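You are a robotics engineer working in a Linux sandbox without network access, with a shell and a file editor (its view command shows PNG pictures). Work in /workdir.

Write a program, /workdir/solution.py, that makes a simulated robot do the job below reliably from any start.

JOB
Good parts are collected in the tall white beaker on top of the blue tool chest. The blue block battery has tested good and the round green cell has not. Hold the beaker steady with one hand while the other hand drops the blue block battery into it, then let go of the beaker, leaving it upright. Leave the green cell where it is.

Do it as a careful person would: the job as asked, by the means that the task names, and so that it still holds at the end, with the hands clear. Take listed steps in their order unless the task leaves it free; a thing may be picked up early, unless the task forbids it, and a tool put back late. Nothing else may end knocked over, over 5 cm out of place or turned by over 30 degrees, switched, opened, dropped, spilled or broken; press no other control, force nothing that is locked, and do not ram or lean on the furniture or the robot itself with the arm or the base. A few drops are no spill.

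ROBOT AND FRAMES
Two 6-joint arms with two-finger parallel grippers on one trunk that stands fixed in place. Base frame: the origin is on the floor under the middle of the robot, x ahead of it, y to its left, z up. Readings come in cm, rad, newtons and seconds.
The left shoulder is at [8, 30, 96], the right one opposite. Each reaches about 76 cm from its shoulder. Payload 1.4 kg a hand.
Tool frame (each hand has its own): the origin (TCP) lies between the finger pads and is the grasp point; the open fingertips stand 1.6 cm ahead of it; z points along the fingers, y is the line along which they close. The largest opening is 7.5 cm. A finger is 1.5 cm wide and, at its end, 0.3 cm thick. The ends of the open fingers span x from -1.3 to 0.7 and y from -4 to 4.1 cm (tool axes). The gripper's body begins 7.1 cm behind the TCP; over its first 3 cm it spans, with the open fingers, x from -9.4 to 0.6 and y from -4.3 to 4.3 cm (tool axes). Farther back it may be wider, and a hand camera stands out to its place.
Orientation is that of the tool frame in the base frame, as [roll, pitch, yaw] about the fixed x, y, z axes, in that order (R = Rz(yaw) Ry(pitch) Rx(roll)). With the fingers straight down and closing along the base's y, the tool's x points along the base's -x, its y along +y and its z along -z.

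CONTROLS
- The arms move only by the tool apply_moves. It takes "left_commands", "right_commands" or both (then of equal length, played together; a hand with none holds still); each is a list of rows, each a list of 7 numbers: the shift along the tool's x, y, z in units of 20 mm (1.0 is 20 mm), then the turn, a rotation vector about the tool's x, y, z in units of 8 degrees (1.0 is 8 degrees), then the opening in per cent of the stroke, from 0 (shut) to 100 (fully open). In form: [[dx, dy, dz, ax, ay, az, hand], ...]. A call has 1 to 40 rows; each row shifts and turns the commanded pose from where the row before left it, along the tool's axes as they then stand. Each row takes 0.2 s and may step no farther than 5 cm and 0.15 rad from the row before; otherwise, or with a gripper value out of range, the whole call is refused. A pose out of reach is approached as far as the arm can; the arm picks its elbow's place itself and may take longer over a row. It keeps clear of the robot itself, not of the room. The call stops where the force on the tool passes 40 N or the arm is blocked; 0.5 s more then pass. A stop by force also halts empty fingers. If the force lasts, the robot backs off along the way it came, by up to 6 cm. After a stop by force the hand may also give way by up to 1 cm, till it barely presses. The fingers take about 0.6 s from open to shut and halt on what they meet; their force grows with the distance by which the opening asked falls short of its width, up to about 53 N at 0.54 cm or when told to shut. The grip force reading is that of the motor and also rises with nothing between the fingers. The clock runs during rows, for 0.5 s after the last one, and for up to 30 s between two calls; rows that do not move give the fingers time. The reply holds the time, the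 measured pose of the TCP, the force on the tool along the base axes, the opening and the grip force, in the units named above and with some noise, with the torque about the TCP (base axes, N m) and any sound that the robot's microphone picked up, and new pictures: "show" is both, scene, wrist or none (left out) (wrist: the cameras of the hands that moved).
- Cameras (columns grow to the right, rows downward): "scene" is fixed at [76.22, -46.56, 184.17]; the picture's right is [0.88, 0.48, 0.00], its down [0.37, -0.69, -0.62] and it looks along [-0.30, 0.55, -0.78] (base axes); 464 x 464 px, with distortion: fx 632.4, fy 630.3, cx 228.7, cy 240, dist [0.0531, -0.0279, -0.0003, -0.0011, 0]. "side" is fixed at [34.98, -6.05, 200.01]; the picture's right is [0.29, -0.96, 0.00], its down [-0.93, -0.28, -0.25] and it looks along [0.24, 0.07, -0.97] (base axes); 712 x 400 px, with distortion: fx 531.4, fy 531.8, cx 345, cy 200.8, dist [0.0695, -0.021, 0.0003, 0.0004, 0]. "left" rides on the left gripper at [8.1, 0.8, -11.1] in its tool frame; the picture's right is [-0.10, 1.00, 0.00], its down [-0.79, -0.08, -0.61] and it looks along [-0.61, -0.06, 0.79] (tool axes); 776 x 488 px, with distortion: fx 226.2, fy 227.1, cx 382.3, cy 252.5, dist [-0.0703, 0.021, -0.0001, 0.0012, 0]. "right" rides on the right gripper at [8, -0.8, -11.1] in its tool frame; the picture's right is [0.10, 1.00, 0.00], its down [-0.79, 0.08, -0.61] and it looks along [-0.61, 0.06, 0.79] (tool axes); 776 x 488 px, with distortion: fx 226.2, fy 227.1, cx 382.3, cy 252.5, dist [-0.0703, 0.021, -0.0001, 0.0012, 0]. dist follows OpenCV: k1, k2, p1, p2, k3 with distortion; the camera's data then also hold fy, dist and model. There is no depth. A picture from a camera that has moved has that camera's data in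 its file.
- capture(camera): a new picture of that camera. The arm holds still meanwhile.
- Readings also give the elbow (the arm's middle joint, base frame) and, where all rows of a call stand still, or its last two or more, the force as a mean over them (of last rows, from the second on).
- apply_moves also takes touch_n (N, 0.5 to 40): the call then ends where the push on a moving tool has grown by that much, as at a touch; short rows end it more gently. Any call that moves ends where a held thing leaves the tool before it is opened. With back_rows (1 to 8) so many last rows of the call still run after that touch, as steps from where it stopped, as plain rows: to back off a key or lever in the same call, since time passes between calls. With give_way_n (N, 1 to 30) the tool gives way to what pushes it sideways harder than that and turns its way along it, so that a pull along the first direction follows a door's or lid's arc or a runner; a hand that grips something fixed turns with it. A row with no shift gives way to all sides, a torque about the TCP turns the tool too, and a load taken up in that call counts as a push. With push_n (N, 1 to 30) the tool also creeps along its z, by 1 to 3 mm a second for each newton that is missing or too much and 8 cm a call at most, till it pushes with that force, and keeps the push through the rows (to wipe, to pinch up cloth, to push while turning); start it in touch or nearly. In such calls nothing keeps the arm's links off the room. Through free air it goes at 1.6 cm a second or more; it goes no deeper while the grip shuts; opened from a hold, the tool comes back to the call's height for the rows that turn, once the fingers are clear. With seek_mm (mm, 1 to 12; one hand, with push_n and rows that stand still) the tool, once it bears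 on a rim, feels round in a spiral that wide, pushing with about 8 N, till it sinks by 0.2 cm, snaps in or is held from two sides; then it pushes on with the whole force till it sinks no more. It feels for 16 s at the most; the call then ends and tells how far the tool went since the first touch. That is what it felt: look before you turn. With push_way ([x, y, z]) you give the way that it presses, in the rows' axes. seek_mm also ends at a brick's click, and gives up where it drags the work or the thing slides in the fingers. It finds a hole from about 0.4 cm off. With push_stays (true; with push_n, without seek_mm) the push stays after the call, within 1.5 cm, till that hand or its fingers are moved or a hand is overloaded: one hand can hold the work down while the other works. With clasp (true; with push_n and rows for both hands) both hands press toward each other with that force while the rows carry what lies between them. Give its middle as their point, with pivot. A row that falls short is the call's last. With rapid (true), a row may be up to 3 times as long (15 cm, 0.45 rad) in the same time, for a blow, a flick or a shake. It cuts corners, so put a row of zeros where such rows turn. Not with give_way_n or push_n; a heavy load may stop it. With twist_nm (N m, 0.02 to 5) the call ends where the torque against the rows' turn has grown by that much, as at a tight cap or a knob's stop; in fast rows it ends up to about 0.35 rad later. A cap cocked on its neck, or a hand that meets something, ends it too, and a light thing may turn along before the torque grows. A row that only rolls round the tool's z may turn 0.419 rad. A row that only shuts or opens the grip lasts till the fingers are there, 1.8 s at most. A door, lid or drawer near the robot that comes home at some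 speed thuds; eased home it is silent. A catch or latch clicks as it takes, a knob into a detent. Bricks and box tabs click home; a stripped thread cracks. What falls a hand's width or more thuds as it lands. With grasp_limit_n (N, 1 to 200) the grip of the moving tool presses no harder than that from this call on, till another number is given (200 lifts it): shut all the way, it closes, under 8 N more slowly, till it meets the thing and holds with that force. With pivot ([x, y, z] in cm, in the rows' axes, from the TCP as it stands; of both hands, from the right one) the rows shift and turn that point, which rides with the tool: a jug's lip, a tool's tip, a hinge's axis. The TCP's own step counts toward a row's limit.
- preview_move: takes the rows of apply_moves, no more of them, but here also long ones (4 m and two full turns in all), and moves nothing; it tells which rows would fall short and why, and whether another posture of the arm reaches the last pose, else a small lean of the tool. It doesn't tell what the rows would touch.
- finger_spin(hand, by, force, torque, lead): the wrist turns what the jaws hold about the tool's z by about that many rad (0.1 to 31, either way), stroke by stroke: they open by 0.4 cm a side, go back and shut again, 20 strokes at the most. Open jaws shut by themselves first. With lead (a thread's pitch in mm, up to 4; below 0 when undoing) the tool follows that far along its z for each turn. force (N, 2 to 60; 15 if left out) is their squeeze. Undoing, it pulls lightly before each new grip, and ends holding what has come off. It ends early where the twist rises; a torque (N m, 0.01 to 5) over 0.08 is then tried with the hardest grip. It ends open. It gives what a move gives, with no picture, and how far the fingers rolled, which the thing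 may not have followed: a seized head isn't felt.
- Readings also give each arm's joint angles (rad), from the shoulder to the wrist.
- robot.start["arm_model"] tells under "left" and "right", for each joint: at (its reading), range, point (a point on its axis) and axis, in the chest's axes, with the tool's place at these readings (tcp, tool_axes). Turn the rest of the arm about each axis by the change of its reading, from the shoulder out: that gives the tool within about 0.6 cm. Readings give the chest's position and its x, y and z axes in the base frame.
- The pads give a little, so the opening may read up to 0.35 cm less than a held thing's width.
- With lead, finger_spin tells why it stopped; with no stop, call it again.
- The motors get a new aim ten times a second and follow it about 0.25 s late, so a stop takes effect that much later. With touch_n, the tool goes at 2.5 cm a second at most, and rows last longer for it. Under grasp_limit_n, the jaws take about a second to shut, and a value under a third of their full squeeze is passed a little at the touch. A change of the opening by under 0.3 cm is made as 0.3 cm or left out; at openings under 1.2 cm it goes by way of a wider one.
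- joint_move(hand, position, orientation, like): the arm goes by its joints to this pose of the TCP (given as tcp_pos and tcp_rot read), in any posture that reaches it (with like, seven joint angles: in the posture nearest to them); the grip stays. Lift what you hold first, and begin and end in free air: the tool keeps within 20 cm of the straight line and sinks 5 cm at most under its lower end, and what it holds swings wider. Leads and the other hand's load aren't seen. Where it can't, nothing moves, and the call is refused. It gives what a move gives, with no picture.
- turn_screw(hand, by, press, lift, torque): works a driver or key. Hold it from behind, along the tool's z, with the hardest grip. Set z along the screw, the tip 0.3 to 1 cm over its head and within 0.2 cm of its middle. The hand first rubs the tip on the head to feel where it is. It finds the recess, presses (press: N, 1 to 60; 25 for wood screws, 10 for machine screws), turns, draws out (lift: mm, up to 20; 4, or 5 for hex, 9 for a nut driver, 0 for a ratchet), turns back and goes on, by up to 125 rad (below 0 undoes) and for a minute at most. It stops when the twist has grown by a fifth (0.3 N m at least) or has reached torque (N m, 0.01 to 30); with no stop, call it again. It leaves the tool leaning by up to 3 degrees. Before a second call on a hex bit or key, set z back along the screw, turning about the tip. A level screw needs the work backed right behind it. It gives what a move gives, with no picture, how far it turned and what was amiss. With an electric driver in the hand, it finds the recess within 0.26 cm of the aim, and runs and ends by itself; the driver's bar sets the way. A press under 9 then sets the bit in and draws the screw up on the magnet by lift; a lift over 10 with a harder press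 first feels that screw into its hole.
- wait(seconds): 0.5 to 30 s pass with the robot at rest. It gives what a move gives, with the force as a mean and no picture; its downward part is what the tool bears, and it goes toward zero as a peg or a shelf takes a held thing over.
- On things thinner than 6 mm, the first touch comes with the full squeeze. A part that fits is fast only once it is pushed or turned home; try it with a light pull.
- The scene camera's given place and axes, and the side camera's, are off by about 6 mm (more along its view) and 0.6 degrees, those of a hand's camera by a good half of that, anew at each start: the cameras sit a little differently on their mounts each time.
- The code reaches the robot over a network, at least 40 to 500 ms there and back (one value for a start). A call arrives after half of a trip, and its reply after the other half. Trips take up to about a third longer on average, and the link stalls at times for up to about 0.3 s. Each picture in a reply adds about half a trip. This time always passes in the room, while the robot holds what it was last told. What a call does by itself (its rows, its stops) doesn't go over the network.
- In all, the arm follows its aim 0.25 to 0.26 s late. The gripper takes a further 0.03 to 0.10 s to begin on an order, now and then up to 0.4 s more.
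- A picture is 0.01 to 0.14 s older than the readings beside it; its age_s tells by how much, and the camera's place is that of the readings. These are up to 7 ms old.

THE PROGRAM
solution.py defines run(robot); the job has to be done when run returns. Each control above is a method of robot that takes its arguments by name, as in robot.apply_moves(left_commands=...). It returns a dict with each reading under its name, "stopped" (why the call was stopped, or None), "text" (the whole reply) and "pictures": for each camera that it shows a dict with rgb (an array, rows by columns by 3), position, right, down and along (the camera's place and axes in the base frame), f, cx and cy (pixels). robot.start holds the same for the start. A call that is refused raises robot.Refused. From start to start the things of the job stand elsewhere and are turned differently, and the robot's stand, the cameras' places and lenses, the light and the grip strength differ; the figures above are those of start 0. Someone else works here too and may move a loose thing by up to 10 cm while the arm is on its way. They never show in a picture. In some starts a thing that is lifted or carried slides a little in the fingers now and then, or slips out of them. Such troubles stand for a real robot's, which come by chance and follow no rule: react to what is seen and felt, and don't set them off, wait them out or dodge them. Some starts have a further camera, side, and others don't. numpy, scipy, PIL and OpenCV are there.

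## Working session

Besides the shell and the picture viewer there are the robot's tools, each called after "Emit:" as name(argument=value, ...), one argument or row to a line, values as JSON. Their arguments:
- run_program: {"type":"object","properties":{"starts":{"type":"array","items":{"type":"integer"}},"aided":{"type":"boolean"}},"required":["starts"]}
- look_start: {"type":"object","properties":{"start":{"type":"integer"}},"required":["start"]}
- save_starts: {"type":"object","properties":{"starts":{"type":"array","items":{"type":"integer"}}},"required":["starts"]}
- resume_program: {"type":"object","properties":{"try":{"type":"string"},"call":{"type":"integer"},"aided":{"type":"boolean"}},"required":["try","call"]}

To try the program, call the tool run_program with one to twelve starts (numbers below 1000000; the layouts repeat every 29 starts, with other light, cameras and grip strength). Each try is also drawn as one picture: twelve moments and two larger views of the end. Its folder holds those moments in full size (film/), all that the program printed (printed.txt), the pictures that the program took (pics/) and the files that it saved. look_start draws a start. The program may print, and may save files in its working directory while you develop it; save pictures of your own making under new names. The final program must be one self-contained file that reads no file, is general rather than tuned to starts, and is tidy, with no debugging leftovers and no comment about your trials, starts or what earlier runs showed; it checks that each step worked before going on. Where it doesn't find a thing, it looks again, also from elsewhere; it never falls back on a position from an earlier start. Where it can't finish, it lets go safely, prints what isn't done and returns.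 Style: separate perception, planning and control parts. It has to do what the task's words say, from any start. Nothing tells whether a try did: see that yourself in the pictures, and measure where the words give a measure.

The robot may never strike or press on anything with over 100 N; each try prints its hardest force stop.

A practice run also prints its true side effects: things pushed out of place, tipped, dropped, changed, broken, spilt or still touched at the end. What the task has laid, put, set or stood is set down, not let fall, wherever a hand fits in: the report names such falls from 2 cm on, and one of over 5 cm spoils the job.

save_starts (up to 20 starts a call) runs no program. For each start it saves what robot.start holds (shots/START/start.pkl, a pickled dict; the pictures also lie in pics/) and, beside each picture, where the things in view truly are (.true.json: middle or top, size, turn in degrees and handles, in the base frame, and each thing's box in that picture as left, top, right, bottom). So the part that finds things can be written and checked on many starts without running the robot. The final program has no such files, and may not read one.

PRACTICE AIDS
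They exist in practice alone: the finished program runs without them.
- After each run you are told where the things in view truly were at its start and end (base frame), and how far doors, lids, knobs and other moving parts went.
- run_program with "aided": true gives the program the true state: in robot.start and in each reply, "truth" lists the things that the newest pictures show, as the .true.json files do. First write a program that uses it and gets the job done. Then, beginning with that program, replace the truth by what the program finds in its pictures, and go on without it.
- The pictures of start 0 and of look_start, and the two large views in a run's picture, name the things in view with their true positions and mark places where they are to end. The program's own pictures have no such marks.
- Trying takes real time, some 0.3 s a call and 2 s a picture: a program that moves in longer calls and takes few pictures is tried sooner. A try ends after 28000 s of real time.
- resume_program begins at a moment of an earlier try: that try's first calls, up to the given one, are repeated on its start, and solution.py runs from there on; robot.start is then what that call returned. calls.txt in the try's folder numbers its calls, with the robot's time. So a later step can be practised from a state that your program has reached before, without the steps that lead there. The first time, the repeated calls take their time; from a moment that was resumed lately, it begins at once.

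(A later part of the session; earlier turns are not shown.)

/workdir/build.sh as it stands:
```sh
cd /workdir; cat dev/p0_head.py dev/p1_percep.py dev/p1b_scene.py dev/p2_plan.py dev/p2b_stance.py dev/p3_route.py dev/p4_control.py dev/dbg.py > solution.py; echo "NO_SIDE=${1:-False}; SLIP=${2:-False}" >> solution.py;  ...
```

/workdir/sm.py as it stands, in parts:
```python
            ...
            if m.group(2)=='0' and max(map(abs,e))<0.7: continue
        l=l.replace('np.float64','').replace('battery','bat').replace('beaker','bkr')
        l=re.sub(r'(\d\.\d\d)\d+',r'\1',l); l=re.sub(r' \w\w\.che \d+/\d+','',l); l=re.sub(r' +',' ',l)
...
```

Emit:
run_program(
  starts=[203,204,205,206,207,208,209,210,211,212,213,214],
)

```text
start 203: the program ran to its end; ended at 122 s after 60 calls; force stops 0; side effects: none; picture: runs/020_start203/film.png
truly, at the start (base frame, cm): block battery middle [65.2, -7.9, 98.4], turned -64.0 degrees; water beaker middle [61.7, 3.1, 102.5], turned 5.0 degrees; rechargeable cell middle [60.0, 14.9, 96.7], turned -90.0 degrees; top tool chest drawer middle [66.1, 5.0, 87.2], slid to 0.0 (shut 0.0, open 37.5); second tool chest drawer middle [66.1, 5.0, 77.9], slid to 0.0 (shut 0.0, open 37.5); third tool chest drawer middle [66.1, 5.0, 68.5], slid to 0.0 (shut 0.0, open 37.5)
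truly, at the end (base frame, cm): block battery middle [61.7, 3.1, 98.8], turned -29.0 degrees; water beaker middle [61.9, 3.0, 102.5], turned 4.0 degrees; rechargeable cell middle [60.0, 14.9, 96.7], turned -90.0 degrees
truly, parts that move: top tool chest drawer slides from 0 (shut) to 375 (open) mm: 0 at the start, 0 to 0 on the way, 0 at the end; second tool chest drawer slides from 0 (shut) to 375 (open) mm: 0 at the start, 0 to 0 on the way, 0 at the end; third tool chest drawer slides from 0 (shut) to 375 (open) mm: 0 at the start, 0 to 0 on the way, 0 at the end; fourth tool chest drawer slides from 0 (shut) to 375 (open) mm: 0 at the start, 0 to 0 on the way, 0 at the end
Done: the battery is in the beaker, which stands upright and free.

start 204: the program ran to its end; ended at 161 s after 64 calls; force stops 0; side effects: none; picture: runs/020_start204/film.png
truly, at the start (base frame, cm): block battery middle [58.2, -14.2, 98.4], turned 57.0 degrees; water beaker middle [61.3, -2.1, 102.5], turned -54.0 degrees; rechargeable cell middle [60.0, 10.5, 96.7], turned -90.0 degrees; top tool chest drawer middle [66.1, 10.0, 87.2], slid to 0.0 (shut 0.0, open 37.5); second tool chest drawer middle [66.1, 10.0, 77.9], slid to 0.0 (shut 0.0, open 37.5); third tool chest drawer middle [66.1, 10.0, 68.5], slid to 0.0 (shut 0.0, open 37.5); fourth tool chest drawer middle [66.1, 10.0, 59.2], slid to 0.0 (shut 0.0, open 37.5)
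truly, at the end (base frame, cm): block battery middle [61.1, -1.5, 97.3], turned 50.0 degrees; water beaker middle [61.8, -2.1, 102.5], turned -57.0 degrees; rechargeable cell middle [60.0, 10.5, 96.7], turned -90.0 degrees
truly, parts that move: top tool chest drawer slides from 0 (shut) to 375 (open) mm: 0 at the start, 0 to 0 on the way, 0 at the end; second tool chest drawer slides from 0 (shut) to 375 (open) mm: 0 at the start, 0 to 0 on the way, 0 at the end; third tool chest drawer slides from 0 (shut) to 375 (open) mm: 0 at the start, 0 to 0 on the way, 0 at the end; fourth tool chest drawer slides from 0 (shut) to 375 (open) mm: 0 at the start, 0 to 0 on the way, 0 at the end
Done: the battery is in the beaker, which stands upright and free.

start 205: the program ran to its end; ended at 107 s after 61 calls; force stops 0; side effects: none; picture: runs/020_start205/film.png
truly, at the start (base frame, cm): block battery middle [61.7, -14.3, 98.4], turned -154.0 degrees; water beaker middle [61.6, -0.6, 102.5], turned 70.0 degrees; rechargeable cell middle [60.0, 11.0, 96.7], turned -90.0 degrees; top tool chest drawer middle [66.1, 10.0, 87.2], slid to -0.0 (shut 0.0, open 37.5); second tool chest drawer middle [66.1, 10.0, 77.9], slid to 0.0 (shut 0.0, open 37.5); third tool chest drawer middle [66.1, 10.0, 68.5], slid to 0.0 (shut 0.0, open 37.5); fourth tool chest drawer middle [66.1, 10.0, 59.2], slid to 0.0 (shut 0.0, open 37.5)
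truly, at the end (base frame, cm): block battery middle [62.0, 0.2, 98.8], turned -112.0 degrees; water beaker middle [62.3, -0.8, 102.5], turned 76.0 degrees; rechargeable cell middle [60.0, 11.0, 96.7], turned -90.0 degrees; top tool chest drawer middle [66.1, 10.0, 87.2], slid to -0.0 (shut 0.0, open 37.5)
truly, parts that move: top tool chest drawer slides from 0 (shut) to 375 (open) mm: -0 at the start, -0 to -0 on the way, -0 at the end; second tool chest drawer slides from 0 (shut) to 375 (open) mm: 0 at the start, 0 to 0 on the way, 0 at the end; third tool chest drawer slides from 0 (shut) to 375 (open) mm: 0 at the start, 0 to 0 on the way, 0 at the end; fourth tool chest drawer slides from 0 (shut) to 375 (open) mm: 0 at the start, 0 to 0 on the way, 0 at the end
Done: the battery is in the beaker, which stands upright and free.

start 206: the program ran to its end; ended at 428 s after 205 calls; force stops 0; side effects: none; picture: runs/020_start206/film.png
truly, at the start (base frame, cm): block battery middle [57.6, -24.1, 98.4], turned 104.0 degrees; water beaker middle [58.4, -15.4, 102.5], turned -172.0 degrees; rechargeable cell middle [60.0, 5.5, 96.7], turned -90.0 degrees; top tool chest drawer middle [66.1, 5.0, 87.2], slid to 0.0 (shut 0.0, open 37.5); second tool chest drawer middle [66.1, 5.0, 77.9], slid to 0.0 (shut 0.0, open 37.5); third tool chest drawer middle [66.1, 5.0, 68.5], slid to 0.0 (shut 0.0, open 37.5)
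truly, at the end (base frame, cm): block battery middle [58.8, -17.6, 98.8], turned 157.0 degrees; water beaker middle [59.9, -16.2, 102.5], turned -144.0 degrees; rechargeable cell middle [60.0, 5.5, 96.7], turned -90.0 degrees
truly, parts that move: top tool chest drawer slides from 0 (shut) to 375 (open) mm: 0 at the start, 0 to 0 on the way, 0 at the end; second tool chest drawer slides from 0 (shut) to 375 (open) mm: 0 at the start, 0 to 0 on the way, 0 at the end; third tool chest drawer slides from 0 (shut) to 375 (open) mm: 0 at the start, 0 to 0 on the way, 0 at the end; fourth tool chest drawer slides from 0 (shut) to 375 (open) mm: 0 at the start, 0 to 0 on the way, 0 at the end
Setback: the right hand didn't get where it was sent.
Setback: the right hand didn't get where it was sent.
Setback: the right hand didn't get where it was sent.
Setback: the right hand didn't get where it was sent.
Setback: the right hand didn't get where it was sent.
Setback: a move was stopped: stopped in row 11 (right hand): the arm was blocked; the commanded pose is now the measured one.
Setback: the right hand didn't get where it was sent.
Setback: the right hand didn't get where it was sent.
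Setback: the right hand didn't get where it was sent.
Setback: a move was stopped: stopped in row 6 (right hand): the arm was blocked; the commanded pose is now the measured one.
Setback: the right hand didn't get where it was sent.
Setback: the right hand didn't get where it was sent.
Setback: the right hand didn't get where it was sent.
Not done: the battery was dropped in, but the beaker isn't known to be as it should (the right hand didn't get where it was sent).

start 207: the program ran to its end; ended at 178 s after 70 calls; force stops 0; side effects: none; picture: runs/020_start207/film.png
truly, at the start (base frame, cm): block battery middle [65.0, -13.1, 98.4], turned 29.0 degrees; water beaker middle [60.4, -4.7, 102.5], turned -82.0 degrees; rechargeable cell middle [60.0, 10.3, 96.7], turned -90.0 degrees; top tool chest drawer middle [66.1, 10.0, 87.2], slid to 0.0 (shut 0.0, open 37.5); second tool chest drawer middle [66.1, 10.0, 77.9], slid to 0.0 (shut 0.0, open 37.5); third tool chest drawer middle [66.1, 10.0, 68.5], slid to 0.0 (shut 0.0, open 37.5); fourth tool chest drawer middle [66.1, 10.0, 59.2], slid to 0.0 (shut 0.0, open 37.5)
truly, at the end (base frame, cm): block battery middle [59.2, -1.5, 98.8], turned 53.0 degrees; water beaker middle [60.8, -2.6, 102.5], turned -78.0 degrees; rechargeable cell middle [60.0, 10.3, 96.7], turned -90.0 degrees
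truly, parts that move: top tool chest drawer slides from 0 (shut) to 375 (open) mm: 0 at the start, 0 to 0 on the way, 0 at the end; second tool chest drawer slides from 0 (shut) to 375 (open) mm: 0 at the start, 0 to 0 on the way, 0 at the end; third tool chest drawer slides from 0 (shut) to 375 (open) mm: 0 at the start, 0 to 0 on the way, 0 at the end; fourth tool chest drawer slides from 0 (shut) to 375 (open) mm: 0 at the start, 0 to 0 on the way, 0 at the end
Done: the battery is in the beaker, which stands upright and free.

start 208: the program ran to its end; ended at 167 s after 86 calls; force stops 0; side effects: none; picture: runs/020_start208/film.png
truly, at the start (base frame, cm): block battery middle [61.9, -26.4, 98.4], turned 24.0 degrees; water beaker middle [59.5, -15.8, 102.5], turned 7.0 degrees; rechargeable cell middle [60.0, 12.6, 96.7], turned -90.0 degrees; top tool chest drawer middle [66.1, 5.0, 87.2], slid to 0.0 (shut 0.0, open 37.5); second tool chest drawer middle [66.1, 5.0, 77.9], slid to 0.0 (shut 0.0, open 37.5); third tool chest drawer middle [66.1, 5.0, 68.5], slid to 0.0 (shut 0.0, open 37.5)
truly, at the end (base frame, cm): block battery middle [60.9, -15.9, 98.8], turned -42.0 degrees; water beaker middle [59.7, -15.7, 102.5], turned 7.0 degrees; rechargeable cell middle [60.0, 12.6, 96.7], turned -90.0 degrees
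truly, parts that move: top tool chest drawer slides from 0 (shut) to 375 (open) mm: 0 at the start, 0 to 0 on the way, 0 at the end; second tool chest drawer slides from 0 (shut) to 375 (open) mm: 0 at the start, 0 to 0 on the way, 0 at the end; third tool chest drawer slides from 0 (shut) to 375 (open) mm: 0 at the start, 0 to 0 on the way, 0 at the end; fourth tool chest drawer slides from 0 (shut) to 375 (open) mm: 0 at the start, 0 to 0 on the way, 0 at the end
Done: the battery is in the beaker, which stands upright and free.

start 209: the program ran to its end; ended at 184 s after 86 calls; force stops 0; side effects: none; picture: runs/020_start209/film.png
truly, at the start (base frame, cm): block battery middle [68.5, -27.0, 98.4], turned -171.0 degrees; water beaker middle [61.4, -8.6, 102.5], turned -2.0 degrees; rechargeable cell middle [60.0, 13.6, 96.7], turned -90.0 degrees; top tool chest drawer middle [66.1, 5.0, 87.2], slid to 0.0 (shut 0.0, open 37.5); second tool chest drawer middle [66.1, 5.0, 77.9], slid to 0.0 (shut 0.0, open 37.5); third tool chest drawer middle [66.1, 5.0, 68.5], slid to 0.0 (shut 0.0, open 37.5)
truly, at the end (base frame, cm): block battery middle [61.8, -7.7, 98.9], turned -136.0 degrees; water beaker middle [63.2, -9.4, 102.5], turned 11.0 degrees; rechargeable cell middle [60.0, 13.6, 96.7], turned -90.0 degrees
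truly, parts that move: top tool chest drawer slides from 0 (shut) to 375 (open) mm: 0 at the start, 0 to 0 on the way, 0 at the end; second tool chest drawer slides from 0 (shut) to 375 (open) mm: 0 at the start, 0 to 0 on the way, 0 at the end; third tool chest drawer slides from 0 (shut) to 375 (open) mm: 0 at the start, 0 to 0 on the way, 0 at the end
Setback: the things don't stand as they did.
Done: the battery is in the beaker, which stands upright and free.

start 210: the program ran to its end; ended at 109 s after 60 calls; force stops 0; side effects: none; picture: runs/020_start210/film.png
truly, at the start (base frame, cm): block battery middle [58.8, -8.7, 98.4], turned -153.0 degrees; water beaker middle [52.0, 2.0, 102.5], turned 5.0 degrees; rechargeable cell middle [50.0, 21.8, 96.7], turned -90.0 degrees; top tool chest drawer middle [56.1, 15.0, 87.2], slid to 0.0 (shut 0.0, open 37.5); second tool chest drawer middle [56.1, 15.0, 77.9], slid to 0.0 (shut 0.0, open 37.5); third tool chest drawer middle [56.1, 15.0, 68.5], slid to 0.0 (shut 0.0, open 37.5); fourth tool chest drawer middle [56.1, 15.0, 59.2], slid to 0.0 (shut 0.0, open 37.5); console top shell middle [73.0, 24.8, 97.9], turned -87.0 degrees; disc drive middle [75.9, -8.0, 98.0], turned -95.0 degrees
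truly, at the end (base frame, cm): block battery middle [54.0, 2.0, 98.9], turned -122.0 degrees; water beaker middle [52.2, 1.8, 102.5], turned 5.0 degrees; rechargeable cell middle [50.0, 21.8, 96.7], turned -90.0 degrees; top tool chest drawer middle [56.1, 15.0, 87.2], slid to 0.0 (shut 0.0, open 37.5); console top shell middle [73.0, 24.8, 97.9], turned -87.0 degrees
truly, parts that move: top tool chest drawer slides from 0 (shut) to 375 (open) mm: 0 at the start, 0 to 0 on the way, 0 at the end; second tool chest drawer slides from 0 (shut) to 375 (open) mm: 0 at the start, 0 to 0 on the way, 0 at the end; third tool chest drawer slides from 0 (shut) to 375 (open) mm: 0 at the start, 0 to 0 on the way, 0 at the end; fourth tool chest drawer slides from 0 (shut) to 375 (open) mm: 0 at the start, 0 to 0 on the way, 0 at the end
Done: the battery is in the beaker, which stands upright and free.

start 211: the program ran to its end; ended at 105 s after 60 calls; force stops 0; side effects: none; picture: runs/020_start211/film.png
truly, at the start (base frame, cm): block battery middle [69.0, -14.2, 98.4], turned 113.0 degrees; water beaker middle [54.4, -3.2, 102.5], turned 46.0 degrees; rechargeable cell middle [55.0, 16.1, 96.7], turned -90.0 degrees; top tool chest drawer middle [61.1, 10.0, 87.2], slid to 0.0 (shut 0.0, open 37.5); second tool chest drawer middle [61.1, 10.0, 77.9], slid to 0.0 (shut 0.0, open 37.5); third tool chest drawer middle [61.1, 10.0, 68.5], slid to 0.0 (shut 0.0, open 37.5)
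truly, at the end (base frame, cm): block battery middle [55.2, -2.3, 97.3], turned 145.0 degrees; water beaker middle [54.8, -3.5, 102.5], turned 48.0 degrees; rechargeable cell middle [55.0, 16.1, 96.7], turned -90.0 degrees; top tool chest drawer middle [61.1, 10.0, 87.2], slid to 0.0 (shut 0.0, open 37.5)
truly, parts that move: top tool chest drawer slides from 0 (shut) to 375 (open) mm: 0 at the start, 0 to 0 on the way, 0 at the end; second tool chest drawer slides from 0 (shut) to 375 (open) mm: 0 at the start, 0 to 0 on the way, 0 at the end; third tool chest drawer slides from 0 (shut) to 375 (open) mm: 0 at the start, 0 to 0 on the way, 0 at the end
Done: the battery is in the beaker, which stands upright and free.

start 212: the program ran to its end; ended at 168 s after 87 calls; force stops 0; side effects: none; picture: runs/020_start212/film.png
truly, at the start (base frame, cm): block battery middle [61.4, -27.2, 98.4], turned 4.0 degrees; water beaker middle [64.4, -11.4, 102.5], turned 6.0 degrees; rechargeable cell middle [65.0, 9.5, 96.7], turned -90.0 degrees; top tool chest drawer middle [71.1, 5.0, 87.2], slid to 0.0 (shut 0.0, open 37.5); second tool chest drawer middle [71.1, 5.0, 77.9], slid to 0.0 (shut 0.0, open 37.5); third tool chest drawer middle [71.1, 5.0, 68.5], slid to 0.0 (shut 0.0, open 37.5)
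truly, at the end (base frame, cm): block battery middle [65.5, -11.1, 98.8], turned -33.0 degrees; water beaker middle [64.3, -11.4, 102.5], turned 11.0 degrees; rechargeable cell middle [65.0, 9.5, 96.7], turned -90.0 degrees
truly, parts that move: top tool chest drawer slides from 0 (shut) to 375 (open) mm: 0 at the start, 0 to 0 on the way, 0 at the end; second tool chest drawer slides from 0 (shut) to 375 (open) mm: 0 at the start, 0 to 0 on the way, 0 at the end; third tool chest drawer slides from 0 (shut) to 375 (open) mm: 0 at the start, 0 to 0 on the way, 0 at the end; fourth tool chest drawer slides from 0 (shut) to 375 (open) mm: 0 at the start, 0 to 0 on the way, 0 at the end
Done: the battery is in the beaker, which stands upright and free.

start 213: the program ran to its end; ended at 222 s after 123 calls; force stops 0; side effects: none; picture: runs/020_start213/film.png
truly, at the start (base frame, cm): block battery middle [59.0, -17.0, 98.4], turned -94.0 degrees; water beaker middle [68.2, -15.6, 102.5], turned 108.0 degrees; rechargeable cell middle [60.0, 6.0, 96.7], turned -90.0 degrees; top tool chest drawer middle [66.1, 5.0, 87.2], slid to 0.0 (shut 0.0, open 37.5); second tool chest drawer middle [66.1, 5.0, 77.9], slid to 0.0 (shut 0.0, open 37.5); third tool chest drawer middle [66.1, 5.0, 68.5], slid to 0.0 (shut 0.0, open 37.5)
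truly, at the end (base frame, cm): block battery middle [67.3, -14.7, 97.7], turned 112.0 degrees; water beaker middle [67.6, -15.4, 102.5], turned 104.0 degrees; rechargeable cell middle [60.0, 6.0, 96.7], turned -90.0 degrees
truly, parts that move: top tool chest drawer slides from 0 (shut) to 375 (open) mm: 0 at the start, 0 to 0 on the way, 0 at the end; second tool chest drawer slides from 0 (shut) to 375 (open) mm: 0 at the start, 0 to 0 on the way, 0 at the end; third tool chest drawer slides from 0 (shut) to 375 (open) mm: 0 at the start, 0 to 0 on the way, 0 at the end; fourth tool chest drawer slides from 0 (shut) to 375 (open) mm: 0 at the start, 0 to 0 on the way, 0 at the end
Setback: the left hand can't get at the beaker.
Done: the battery is in the beaker, which stands upright and free.

start 214: the program ran to its end; ended at 126 s after 60 calls; force stops 0; side effects: none; picture: runs/020_start214/film.png
truly, at the start (base frame, cm): block battery middle [55.7, -13.4, 98.4], turned 174.0 degrees; water beaker middle [58.9, -2.8, 102.5], turned 47.0 degrees; rechargeable cell middle [60.0, 8.8, 96.7], turned -90.0 degrees; top tool chest drawer middle [66.1, 5.0, 87.2], slid to 0.0 (shut 0.0, open 37.5); second tool chest drawer middle [66.1, 5.0, 77.9], slid to 0.0 (shut 0.0, open 37.5); third tool chest drawer middle [66.1, 5.0, 68.5], slid to 0.0 (shut 0.0, open 37.5)
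truly, at the end (base frame, cm): block battery middle [59.6, -1.9, 97.7], turned 66.0 degrees; water beaker middle [59.1, -3.0, 102.5], turned 48.0 degrees; rechargeable cell middle [60.0, 8.8, 96.7], turned -90.0 degrees
truly, parts that move: top tool chest drawer slides from 0 (shut) to 375 (open) mm: 0 at the start, 0 to 0 on the way, 0 at the end; second tool chest drawer slides from 0 (shut) to 375 (open) mm: 0 at the start, 0 to 0 on the way, 0 at the end; third tool chest drawer slides from 0 (shut) to 375 (open) mm: 0 at the start, 0 to 0 on the way, 0 at the end
Done: the battery is in the beaker, which stands upright and free.
```

View /workdir/runs/020_start206/film.png

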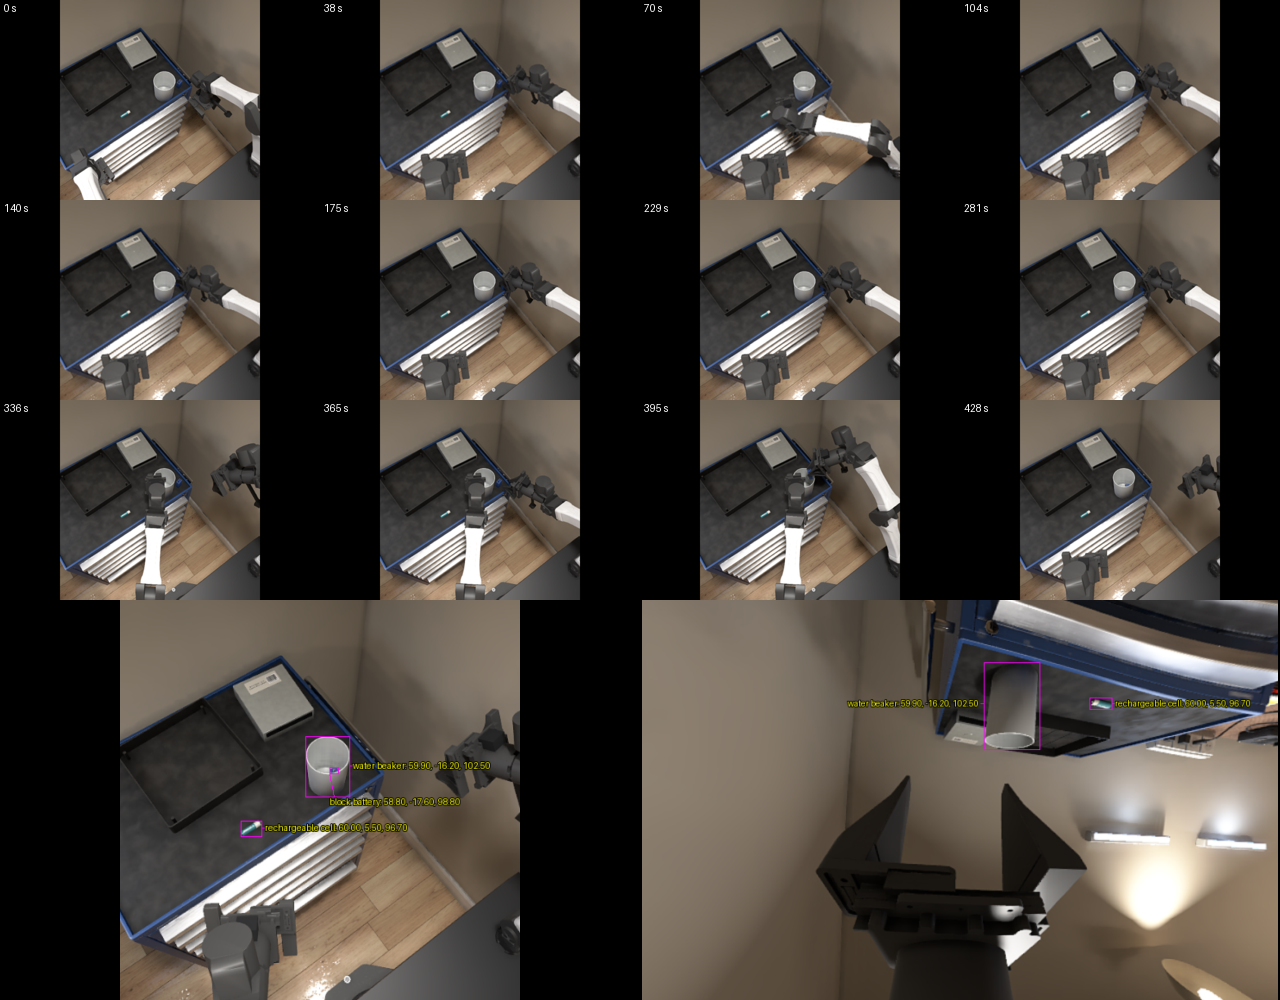

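```bash
cd /workdir && ls runs/020_start206 runs/020_start206/film; ls runs/020_start206/pics | tr '\n' ' ' | cut -c1-1500; echo; cut -c1-170 runs/020_start206/calls.txt | sed -n 1,110p
```

```text
runs/020_start206:
calls.txt
film
film.png
pics
printed.txt
solution.py

runs/020_start206/film:
00_0s.png
01_38s.png
02_70s.png
03_104s.png
04_140s.png
05_175s.png
06_229s.png
07_281s.png
08_336s.png
09_365s.png
10_395s.png
11_428s.png
000_left.json 000_left.png 000_right.json 000_right.png 000_scene.json 000_scene.png 000_side.json 000_side.png 001_scene.json 001_scene.png 002_side.json 002_side.png 006_scene.json 006_scene.png 007_side.json 007_side.png 008_left.json 008_left.png 009_right.json 009_right.png 012_scene.json 012_scene.png 013_side.json 013_side.png 014_right.json 014_right.png 017_scene.json 017_scene.png 018_side.json 018_side.png 019_right.json 019_right.png 028_scene.json 028_scene.png 029_side.json 029_side.png 030_right.json 030_right.png 042_scene.json 042_scene.png 043_side.json 043_side.png 044_right.json 044_right.png 053_scene.json 053_scene.png 054_side.json 054_side.png 055_right.json 055_right.png 064_scene.json 064_scene.png 065_side.json 065_side.png 066_right.json 066_right.png 076_scene.json 076_scene.png 077_side.json 077_side.png 078_right.json 078_right.png 088_scene.json 088_scene.png 089_side.json 089_side.png 090_right.json 090_right.png 096_scene.json 096_scene.png 097_side.json 097_side.png 098_right.json 098_right.png 107_scene.json 107_scene.png 108_side.json 108_side.png 109_right.json 109_right.png 118_scene.json 118_scene.png 119_side.json 119_side.png 120_right.json 120_right.png 129_scene.json 129_scene.png 130_side.json 130_side.png 131_right.json 131_right.png 138_scene.json 138_scene.png 139_side.json 139_side.png 140_right.json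 140_right.png 149_scene.json 149_scene.png 150_side.json 150_side.png 151_right.json 151_right.png 160_scene.json 160_scene.png 1

1 0.3 s capture
2 0.8 s capture
3 11.3 s apply_moves
4 15.9 s apply_moves
5 16.3 s capture
6 16.8 s capture
7 17.3 s capture
8 17.8 s capture
9 31.9 s apply_moves
10 32.2 s capture
11 32.7 s capture
12 33.2 s capture
13 38.1 s apply_moves
14 38.4 s capture
15 38.9 s capture
16 39.4 s capture
17 45.6 s apply_moves
18 48.0 s apply_moves
19 50.5 s apply_moves
20 57.6 s apply_moves
21 64.1 s apply_moves
22 64.5 s capture
23 64.9 s capture
24 65.4 s capture
25 70.2 s apply_moves
26 72.3 s apply_moves
27 74.4 s apply_moves
28 76.2 s wait
29 78.8 s apply_moves
30 86.2 s apply_moves
31 91.3 s apply_moves
32 91.7 s capture
33 92.3 s capture
34 92.8 s capture
35 98.2 s apply_moves
36 100.2 s apply_moves
37 102.3 s apply_moves
38 104.2 s wait
39 106.8 s apply_moves
40 108.5 s apply_moves
41 108.8 s capture
42 109.2 s capture
43 109.7 s capture
44 114.8 s apply_moves
45 117.1 s apply_moves
46 119.3 s apply_moves
47 121.1 s wait
48 123.7 s apply_moves
49 125.4 s apply_moves
50 125.8 s capture
51 126.2 s capture
52 126.8 s capture
53 132.4 s apply_moves
54 134.5 s apply_moves
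55 136.3 s apply_moves
56 138.1 s apply_moves
57 140.0 s wait
58 142.6 s apply_moves
59 144.3 s apply_moves
60 144.6 s capture
61 145.1 s capture
62 145.6 s capture
63 150.4 s apply_moves
64 152.4 s apply_moves
65 154.3 s apply_moves
66 156.2 s apply_moves
67 158.0 s wait
68 160.6 s apply_moves
69 162.3 s apply_moves
70 162.6 s capture
71 163.1 s capture
72 163.6 s capture
73 169.0 s apply_moves
74 170.8 s wait
75 173.3 s apply_moves
76 174.9 s apply_moves
77 175.2 s capture
78 175.7 s capture
79 176.3 s capture
80 181.1 s apply_moves
81 183.1 s apply_moves
82 184.7 s apply_moves
83 186.4 s apply_moves
84 188.2 s wait
85 191.0 s apply_moves
86 192.7 s apply_moves
87 193.0 s capture
88 193.5 s capture
89 194.0 s capture
90 198.7 s apply_moves
91 200.7 s apply_moves
92 202.6 s apply_moves
93 204.4 s apply_moves
94 206.2 s wait
95 208.8 s apply_moves
96 210.6 s apply_moves
97 210.9 s capture
98 211.3 s capture
99 211.8 s capture
100 217.0 s apply_moves
101 219.1 s apply_moves
102 221.0 s apply_moves
103 222.8 s apply_moves
104 224.6 s wait
105 227.3 s apply_moves
106 229.0 s apply_moves
107 229.4 s capture
108 229.9 s capture
109 230.3 s capture
110 235.9 s apply_moves
```

```bash
cd /workdir && python3 - <<'E'
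import cv2,numpy as np
d='runs/020_start206/'
def L(p,s):
    im=cv2.imread(d+p); im=(255*(im/255.)**.7).astype(np.uint8); return cv2.resize(im,s,interpolation=cv2.INTER_CUBIC)
a=np.hstack([L('pics/019_right.png',(776,488)),L('pics/030_right.png',(776,488))])
b=np.hstack([L('pics/044_right.png',(776,488)),L('pics/029_side.png',(776,488))])
c=np.hstack([L('film/02_70s.png',(776,776)),L('film/03_104s.png',(776,776))])
cv2.imwrite('v/m.png',np.vstack([a,b,c]))
E
sh build.sh False False
```

```text
(no output)
```

View /workdir/v/m.png

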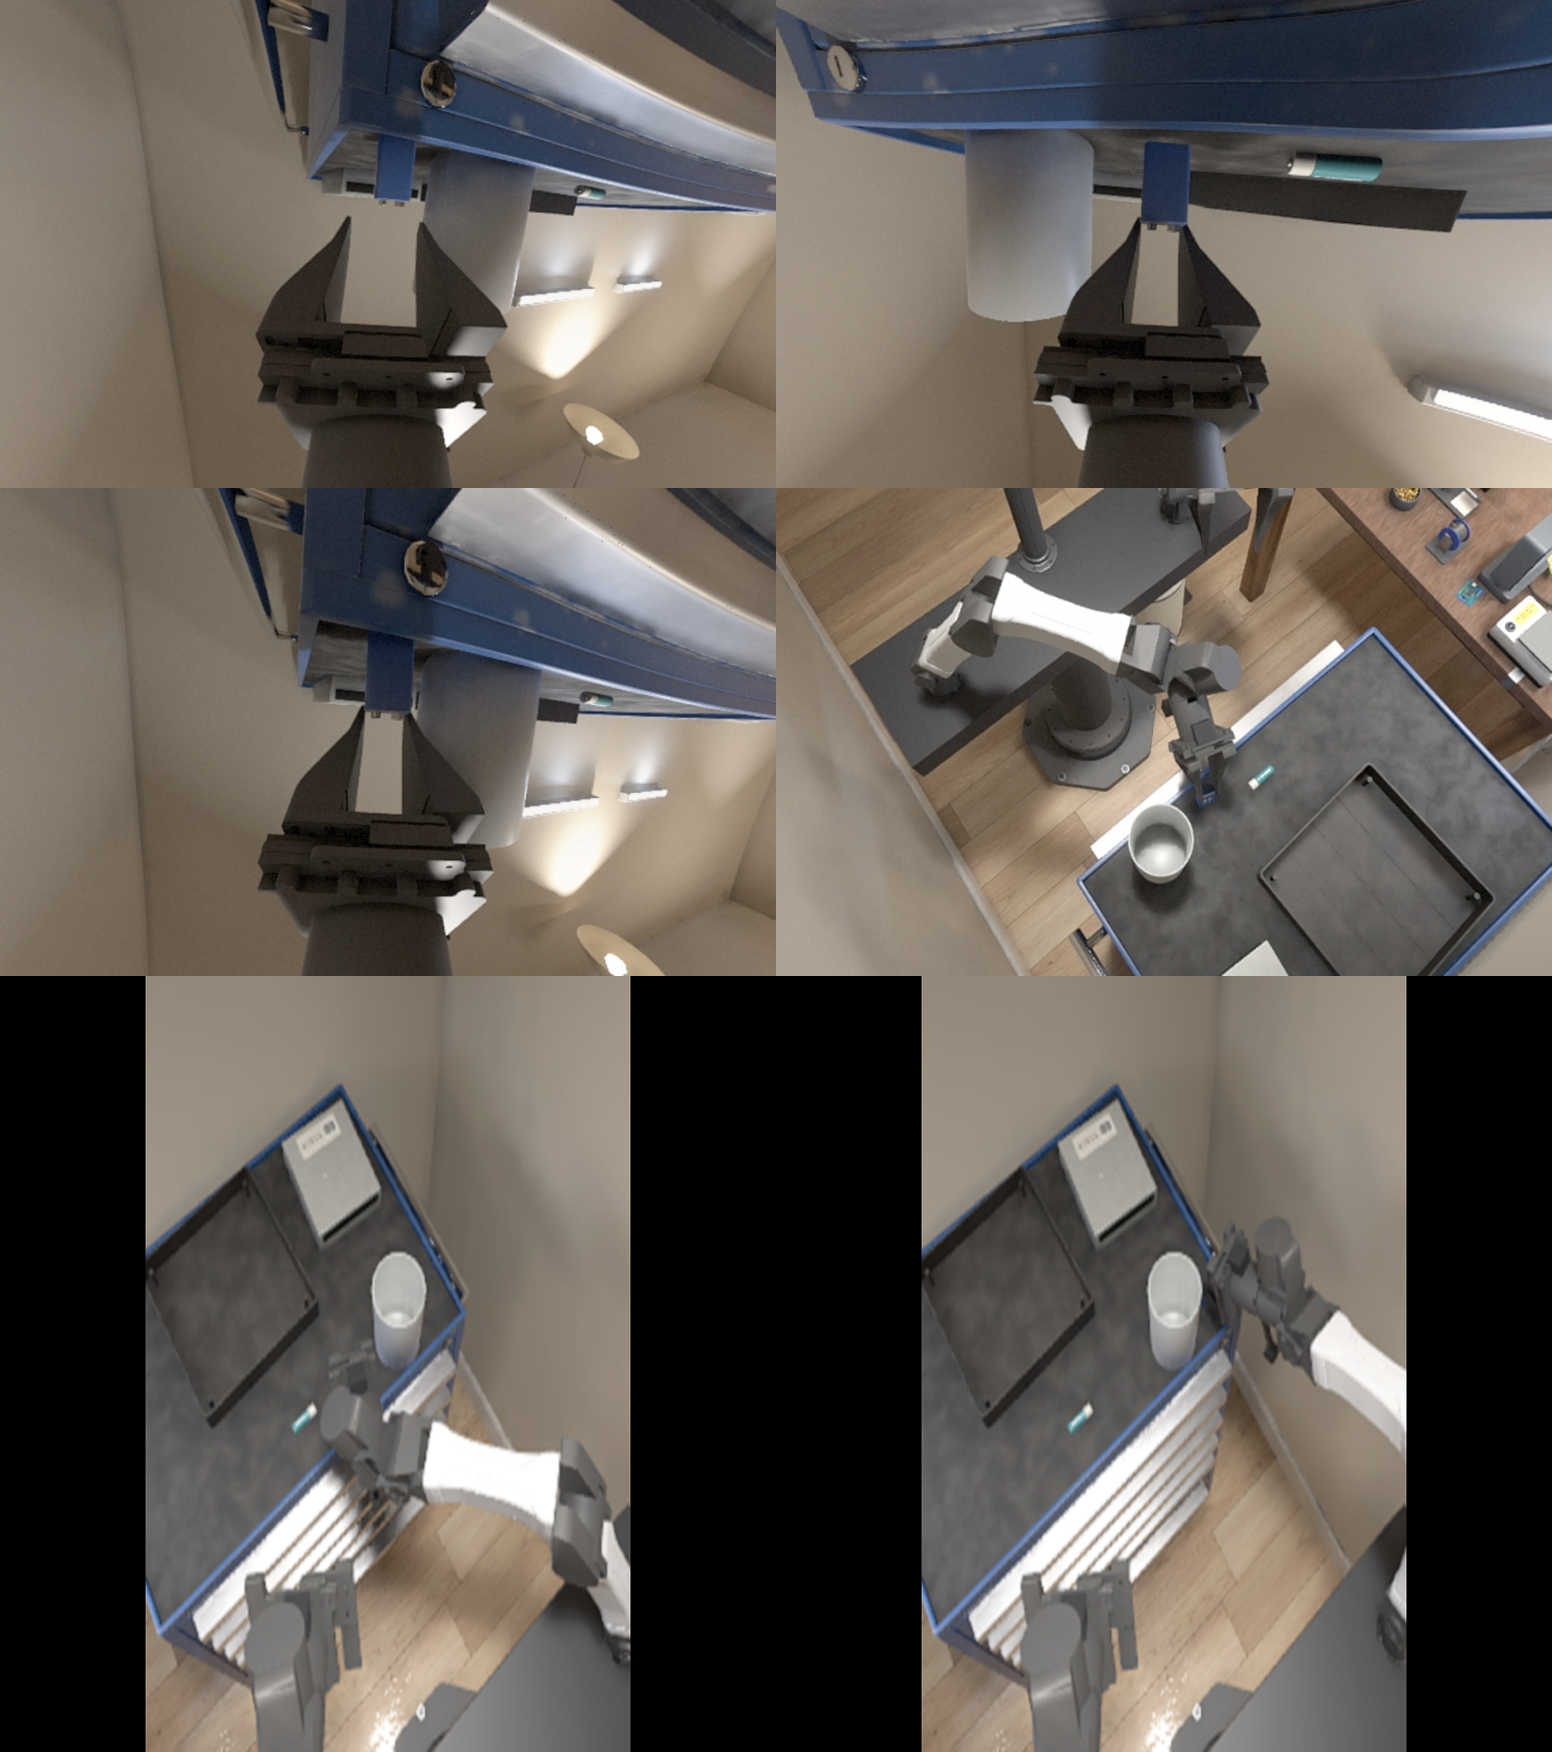

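Emit:
run_program(
  starts=[206,213],
  aided=true,
)

```text
start 206: the program ran to its end; ended at 443 s after 209 calls; force stops 0; side effects: none; picture: runs/021_start206/film.png
truly, at the start (base frame, cm): block battery middle [57.6, -24.1, 98.4], turned 104.0 degrees; water beaker middle [58.4, -15.4, 102.5], turned -172.0 degrees; rechargeable cell middle [60.0, 5.5, 96.7], turned -90.0 degrees; top tool chest drawer middle [66.1, 5.0, 87.2], slid to 0.0 (shut 0.0, open 37.5); second tool chest drawer middle [66.1, 5.0, 77.9], slid to 0.0 (shut 0.0, open 37.5); third tool chest drawer middle [66.1, 5.0, 68.5], slid to 0.0 (shut 0.0, open 37.5)
truly, at the end (base frame, cm): block battery middle [58.7, -17.4, 98.8], turned 152.0 degrees; water beaker middle [59.5, -16.2, 102.5], turned -156.0 degrees; rechargeable cell middle [60.0, 5.5, 96.7], turned -90.0 degrees
truly, parts that move: top tool chest drawer slides from 0 (shut) to 375 (open) mm: 0 at the start, 0 to 0 on the way, 0 at the end; second tool chest drawer slides from 0 (shut) to 375 (open) mm: 0 at the start, 0 to 0 on the way, 0 at the end; third tool chest drawer slides from 0 (shut) to 375 (open) mm: 0 at the start, 0 to 0 on the way, 0 at the end; fourth tool chest drawer slides from 0 (shut) to 375 (open) mm: 0 at the start, 0 to 0 on the way, 0 at the end
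Setback: the right hand didn't get where it was sent.
Setback: the right hand didn't get where it was sent.
Setback: the right hand didn't get where it was sent.
Setback: the right hand didn't get where it was sent.
Setback: the right hand didn't get where it was sent.
Setback: a move was stopped: stopped in row 6 (right hand): the arm was blocked; the commanded pose is now the measured one.
Setback: the right hand didn't get where it was sent.
Setback: the right hand didn't get where it was sent.
Setback: the right hand didn't get where it was sent.
Setback: a move was stopped: stopped in row 5 (right hand): the arm was blocked; the commanded pose is now the measured one.
Setback: the right hand didn't get where it was sent.
Setback: the right hand didn't get where it was sent.
Setback: the right hand didn't get where it was sent.
Not done: the battery was dropped in, but the beaker isn't known to be as it should (the right hand didn't get where it was sent).

start 213: the program ran to its end; ended at 265 s after 140 calls; force stops 0; side effects: none; picture: runs/021_start213/film.png
truly, at the start (base frame, cm): block battery middle [59.0, -17.0, 98.4], turned -94.0 degrees; water beaker middle [68.2, -15.6, 102.5], turned 108.0 degrees; rechargeable cell middle [60.0, 6.0, 96.7], turned -90.0 degrees; top tool chest drawer middle [66.1, 5.0, 87.2], slid to 0.0 (shut 0.0, open 37.5); second tool chest drawer middle [66.1, 5.0, 77.9], slid to 0.0 (shut 0.0, open 37.5); third tool chest drawer middle [66.1, 5.0, 68.5], slid to 0.0 (shut 0.0, open 37.5)
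truly, at the end (base frame, cm): block battery middle [69.0, -15.4, 97.3], turned -122.0 degrees; water beaker middle [68.5, -15.5, 102.5], turned 108.0 degrees; rechargeable cell middle [60.0, 6.0, 96.7], turned -90.0 degrees
truly, parts that move: top tool chest drawer slides from 0 (shut) to 375 (open) mm: 0 at the start, 0 to 0 on the way, 0 at the end; second tool chest drawer slides from 0 (shut) to 375 (open) mm: 0 at the start, 0 to 0 on the way, 0 at the end; third tool chest drawer slides from 0 (shut) to 375 (open) mm: 0 at the start, 0 to 0 on the way, 0 at the end; fourth tool chest drawer slides from 0 (shut) to 375 (open) mm: 0 at the start, 0 to 0 on the way, 0 at the end
Setback: the right hand didn't get where it was sent.
Setback: the right hand didn't get where it was sent.
Setback: the right hand didn't get where it was sent.
Done: the battery is in the beaker, which stands upright and free.
```

```bash
cd /workdir && sed -E 's/ (sc|si|le|ri)\.(bea|bat) [0-9]+\/[0-9]+//g; s/np.float64//g' runs/021_start206/log.txt | cut -c1-230 | head -48
```

```text
route left 1 4.0
route right 1 4.0
t=15 look all  seen batbeache: bea [ 58.44 -15.41] bat [ 57.67 -24.12] 109 4.45 sc.che 62/73 si.che 61/61 le.che 53/84 ri.che 69/89 TRUE battery [57.6, -24.1, 98.4] y104 t0  beaker [58.4, -15.4, 102.5] y-172 t0
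('right', (9.399117737406035), 'relay', array([58.47, -3.96,  1.25]), 'shift', array([0., 0., 0.]))
route right 1 4.0
t=30 look right battery seen batbeache: bea [ 58.39 -15.42] bat [ 57.59 -24.14] 107 4.45 sc.che 63/73 si.che 61/61 ri.che 47/79 TRUE battery [57.6, -24.1, 98.4] y104 t0  beaker [58.4, -15.4, 102.5] y-172 t0
route right 1 4.0
t=36 look right battery seen batbeache: bea [ 58.34 -15.43] bat [ 57.52 -24.15] 107 4.45 sc.che 60/71 si.che 60/60 ri.che 38/75 TRUE battery [57.6, -24.1, 98.4] y104 t0  beaker [58.4, -15.4, 102.5] y-172 t0
glide right 0 err [ 0.05  0.07 -0.07] trim [0. 0. 0.] [-5.3, -1.0, 0.0]
battery width 2.59 tilt 65.0 cost 2.3010138532240467
glide right 0 err [-0.13  0.03 -0.38] trim [-0.03 -0.04  0.04] [0.7, 0.8, -2.9]
route right 4 2.5
t=62 look right chest seen beache: bea [ 58.27 -15.54] sc.che 57/68 si.che 57/58 ri.che 15/58 TRUE battery [57.7, -4.1, 99.7] y72 t12  beaker [58.4, -15.4, 102.5] y-172 t0
glide right 0 err [0.48 0.21 1.83] trim [ 0.05 -0.05  0.26] [1.7, 3.9, 4.6]
glide right 1 err [0.48 0.18 1.88] trim [-0.24 -0.17 -0.89] [2.6, 3.6, 4.2]
Setback: the right hand didn't get where it was sent.
glide right 0 err [-0.49 -0.08 -2.28] trim [0. 0. 0.] [3.9, 2.9, -1.0]
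route right 3 2.5
t=95 look right chest seen beache: bea [ 58.23 -15.53] sc.che 57/68 si.che 58/58 ri.che 39/74 TRUE battery [56.3, -24.0, 99.0] y108 t7  beaker [58.4, -15.4, 102.5] y-172 t0
glide right 0 err [ 0.58 -0.16  1.82] trim [0.29 0.05 1.  ] [-0.9, 0.4, 4.4]
glide right 1 err [ 0.9  -0.02  1.89] trim [-0.11  0.13 -0.29] [3.5, 1.2, 4.4]
Setback: the right hand didn't get where it was sent.
glide right 0 err [-0.33  0.03 -2.22] trim [0. 0. 0.] [4.7, 0.6, 1.3]
route right 1 4.0
t=114 look right chest seen beache: bea [ 58.23 -15.53] sc.che 57/69 si.che 58/58 ri.che 33/69 TRUE battery [56.3, -24.7, 98.5] y106 t8  beaker [58.4, -15.4, 102.5] y-172 t0
glide right 0 err [ 0.87 -0.16  1.81] trim [ 0.2  -0.02  1.  ] [-1.3, -1.7, 6.9]
glide right 1 err [ 0.82 -0.16  1.86] trim [-0.37  0.08 -0.29] [3.4, -0.7, 6.0]
Setback: the right hand didn't get where it was sent.
glide right 0 err [-0.5   0.35 -2.21] trim [0. 0. 0.] [6.0, 1.7, 2.6]
route right 1 4.0
t=132 look right chest seen beache: bea [ 58.23 -15.53] sc.che 58/68 si.che 58/58 ri.che 39/74 TRUE battery [56.0, -24.3, 98.5] y108 t7  beaker [58.4, -15.4, 102.5] y-172 t0
glide right 0 err [0.5  0.06 1.78] trim [ 0.3  -0.21  1.  ] [-2.0, -0.3, 7.3]
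glide right 1 err [0.83 0.21 1.79] trim [-0.06 -0.21 -0.27] [1.3, -0.3, 9.9]
Setback: the right hand didn't get where it was sent.
glide right 0 err [-0.22  0.17 -2.2 ] trim [0. 0. 0.] [4.1, 0.2, 4.3]
route right 1 4.0
t=151 look right chest seen beache: bea [ 58.23 -15.53] sc.che 57/68 si.che 58/58 ri.che 35/71 TRUE battery [56.2, -24.7, 98.5] y107 t7  beaker [58.4, -15.4, 102.5] y-172 t0
glide right 0 err [ 0.68 -0.05  1.79] trim [ 0.13 -0.1   1.  ] [-2.0, -1.1, 10.9]
glide right 1 err [ 0.81 -0.03  1.67] trim [-0.3  -0.05 -0.27] [0.5, -1.5, 11.6]
Setback: the right hand didn't get where it was sent.
glide right 0 err [-0.21  0.33 -2.12] trim [0. 0. 0.] [3.2, 0.4, 6.5]
route right 1 4.0
t=170 look right chest seen beache: bea [ 58.23 -15.53] sc.che 58/68 si.che 58/58 ri.che 34/72 TRUE battery [56.0, -24.6, 98.5] y107 t4  beaker [58.4, -15.4, 102.5] y-172 t0
glide right 0 err [0.4  0.11 1.54] trim [ 0.12 -0.2   1.  ] [-3.5, -0.5, 12.7]
Setback: a move was stopped: stopped in row 6 (right hand): the arm was blocked; the commanded pose is now the measured one.
glide right 0 err [-0.32  0.03 -0.94] trim [0. 0. 0.] [2.7, 1.4, -0.6]
route right 1 4.0
t=185 look right chest seen beache: bea [ 58.22 -15.52] sc.che 58/69 si.che 59/59 ri.che 32/70 TRUE battery [55.4, -25.0, 98.5] y107 t6  beaker [58.4, -15.4, 102.5] y-172 t0
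```

```bash
cd /workdir && sed -E 's/ (sc|si|le|ri)\.(bea|bat) [0-9]+\/[0-9]+//g; s/np.float64//g' runs/021_start213/log.txt | cut -c1-230 | head -48
```

```text
route left 1 4.0
route right 1 4.0
t=14 look all  seen batbeache: bea [ 68.17 -15.71] bat [ 59.01 -17.  ] 87 4.45 sc.che 20/27 si.che 86/86 le.che 29/77 ri.che 71/92 TRUE battery [59.0, -17.0, 98.4] y-94 t0  beaker [68.2, -15.6, 102.5] y108 t0
('right', (20.85231073973763), 'relay', array([ 56.87, -13.05,   2.42]), 'shift', array([-2.48,  0.28,  0.  ]))
route right 1 4.0
t=28 look right battery seen batbeache: bea [ 67.95 -15.79] bat [ 58.75 -17.1 ] 86 4.45 sc.che 20/27 si.che 82/84 ri.che 14/53 TRUE battery [59.0, -17.0, 98.4] y-94 t0  beaker [68.2, -15.6, 102.5] y108 t0
route right 1 4.0
t=34 look right battery seen batbeache: bea [ 67.85 -15.81] bat [ 58.62 -17.15] 83 4.45 sc.che 16/23 si.che 83/85 ri.che 25/64 TRUE battery [59.0, -17.0, 98.4] y-94 t0  beaker [68.2, -15.6, 102.5] y108 t0
glide right 0 err [ 0.01 -0.05  0.04] trim [0. 0. 0.] [-5.1, -1.4, -1.2]
battery width 2.56 tilt 59.99999999999999 cost 0.2893397978476685
glide right 0 err [-0.1   0.   -0.32] trim [-0.01  0.03 -0.03] [-0.1, -1.5, -2.4]
route right 2 4.0
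t=50 look right chest seen beache: bea [ 67.74 -15.78] sc.che 14/23 si.che 81/81 ri.che 29/75 TRUE battery [56.6, -13.5, 99.5] y-43 t27  beaker [68.2, -15.6, 102.5] y108 t0
glide right 0 err [0.74 0.03 2.02] trim [0.05 0.02 0.17] [2.1, -0.7, 3.9]
Setback: the right hand didn't get where it was sent.
glide right 0 err [-0.45  0.11 -2.23] trim [0. 0. 0.] [2.6, 1.2, -2.5]
route right 1 4.0
t=68 look right chest seen beache: bea [ 67.74 -15.79] sc.che 15/22 si.che 81/81 ri.che 27/60 TRUE battery [57.9, -17.2, 98.6] y-98 t25  beaker [68.2, -15.6, 102.5] y108 t0
glide right 0 err [0.75 0.31 1.78] trim [ 0.27 -0.07  1.  ] [-0.7, 0.2, 5.6]
glide right 1 err [0.82 0.28 1.84] trim [-0.23 -0.24 -0.27] [2.8, 1.8, 5.6]
Setback: the right hand didn't get where it was sent.
glide right 0 err [-0.57 -0.29 -2.24] trim [0. 0. 0.] [5.0, 1.5, 1.5]
route right 1 4.0
t=84 look right chest seen beache: bea [ 67.75 -15.79] sc.che 15/22 si.che 81/81 ri.che 28/61 TRUE battery [57.4, -16.7, 98.6] y-97 t24  beaker [68.2, -15.6, 102.5] y108 t0
glide right 0 err [0.44 0.24 1.79] trim [0.34 0.17 1.  ] [-1.2, 0.7, 6.6]
glide right 1 err [0.59 0.23 1.8 ] trim [ 0.01 -0.   -0.27] [2.2, 2.0, 7.7]
glide right 2 err [0.58 0.26 1.77] trim [-0.35 -0.14 -1.  ] [2.8, 2.0, 7.7]
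glide right 0 err [-0.97 -0.86 -2.38] trim [-0.63 -0.27 -1.  ] [6.3, 1.5, 1.3]
route left 1 4.0
route right 1 4.0
t=103 look all  seen batbeache: bea [ 67.86 -15.78] bat [ 61.02 -17.51] -2 1.7 sc.che 20/27 si.che 86/86 le.che 30/86 ri.che 70/91 TRUE battery [61.2, -17.3, 96.9] y-93 t90  beaker [68.3, -15.6, 102.5] y108 t0
('right', (23.66635353431518), 'relay', array([56.45, -7.11, -0.5 ]), 'shift', array([0.28, 2.48, 0.  ]))
route right 1 4.0
Setback: the right hand didn't get where it was sent.
t=124 look all  seen batbeache: bea [ 67.85 -15.8 ] bat [ 61.   -17.55] -2 1.7 sc.che 20/27 si.che 86/86 le.che 29/86 ri.che 70/91 TRUE battery [61.2, -17.3, 96.9] y-93 t90  beaker [68.3, -15.6, 102.5] y108 t0
('right', (24.812280079533036), 'relay', array([ 56.42, -13.14,  -0.46]), 'shift', array([0.28, 2.48, 0.  ]))
route right 1 4.0
t=136 look right battery seen batbeache: bea [ 67.86 -15.82] bat [ 60.98 -17.55] -1 1.7 sc.che 19/26 si.che 84/85 ri.che 32/60 TRUE battery [61.2, -17.3, 96.9] y-93 t90  beaker [68.3, -15.6, 102.5] y108 t0
route right 1 4.0
t=141 look right battery seen batbeache: bea [ 67.87 -15.81] bat [ 60.99 -17.6 ] -1 1.7 sc.che 16/23 si.che 84/84 ri.che 29/66 TRUE battery [61.2, -17.3, 96.9] y-93 t90  beaker [68.3, -15.6, 102.5] y108 t0
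glide right 0 err [-0.53  0.04  0.32] trim [0. 0. 0.] [-5.0, -1.2, -0.1]
glide right 1 err [-0.07 -0.08  0.19] trim [ 0.32 -0.02 -0.19] [-4.0, -1.4, -0.7]
battery width 2.56 tilt 65.0 cost 2.259859571205504
glide right 0 err [-0.26  0.2  -0.34] trim [ 0.3   0.03 -0.27] [0.5, -0.5, -2.3]
route right 1 4.0
t=156 look right chest seen beache: bea [ 67.84 -15.8 ] sc.che 16/24 si.che 83/84 ri.che 22/48 TRUE battery [55.6, -12.7, 99.9] y-115 t91  beaker [68.3, -15.6, 102.5] y108 t0
glide right 0 err [0.03 0.06 0.34] trim [ 0.39 -0.09 -0.01] [0.0, 1.0, 2.2]
glide right 0 err [-0.15 -0.03  0.31] trim [ 0.29 -0.11 -0.21] [2.0, 0.8, -1.8]
```

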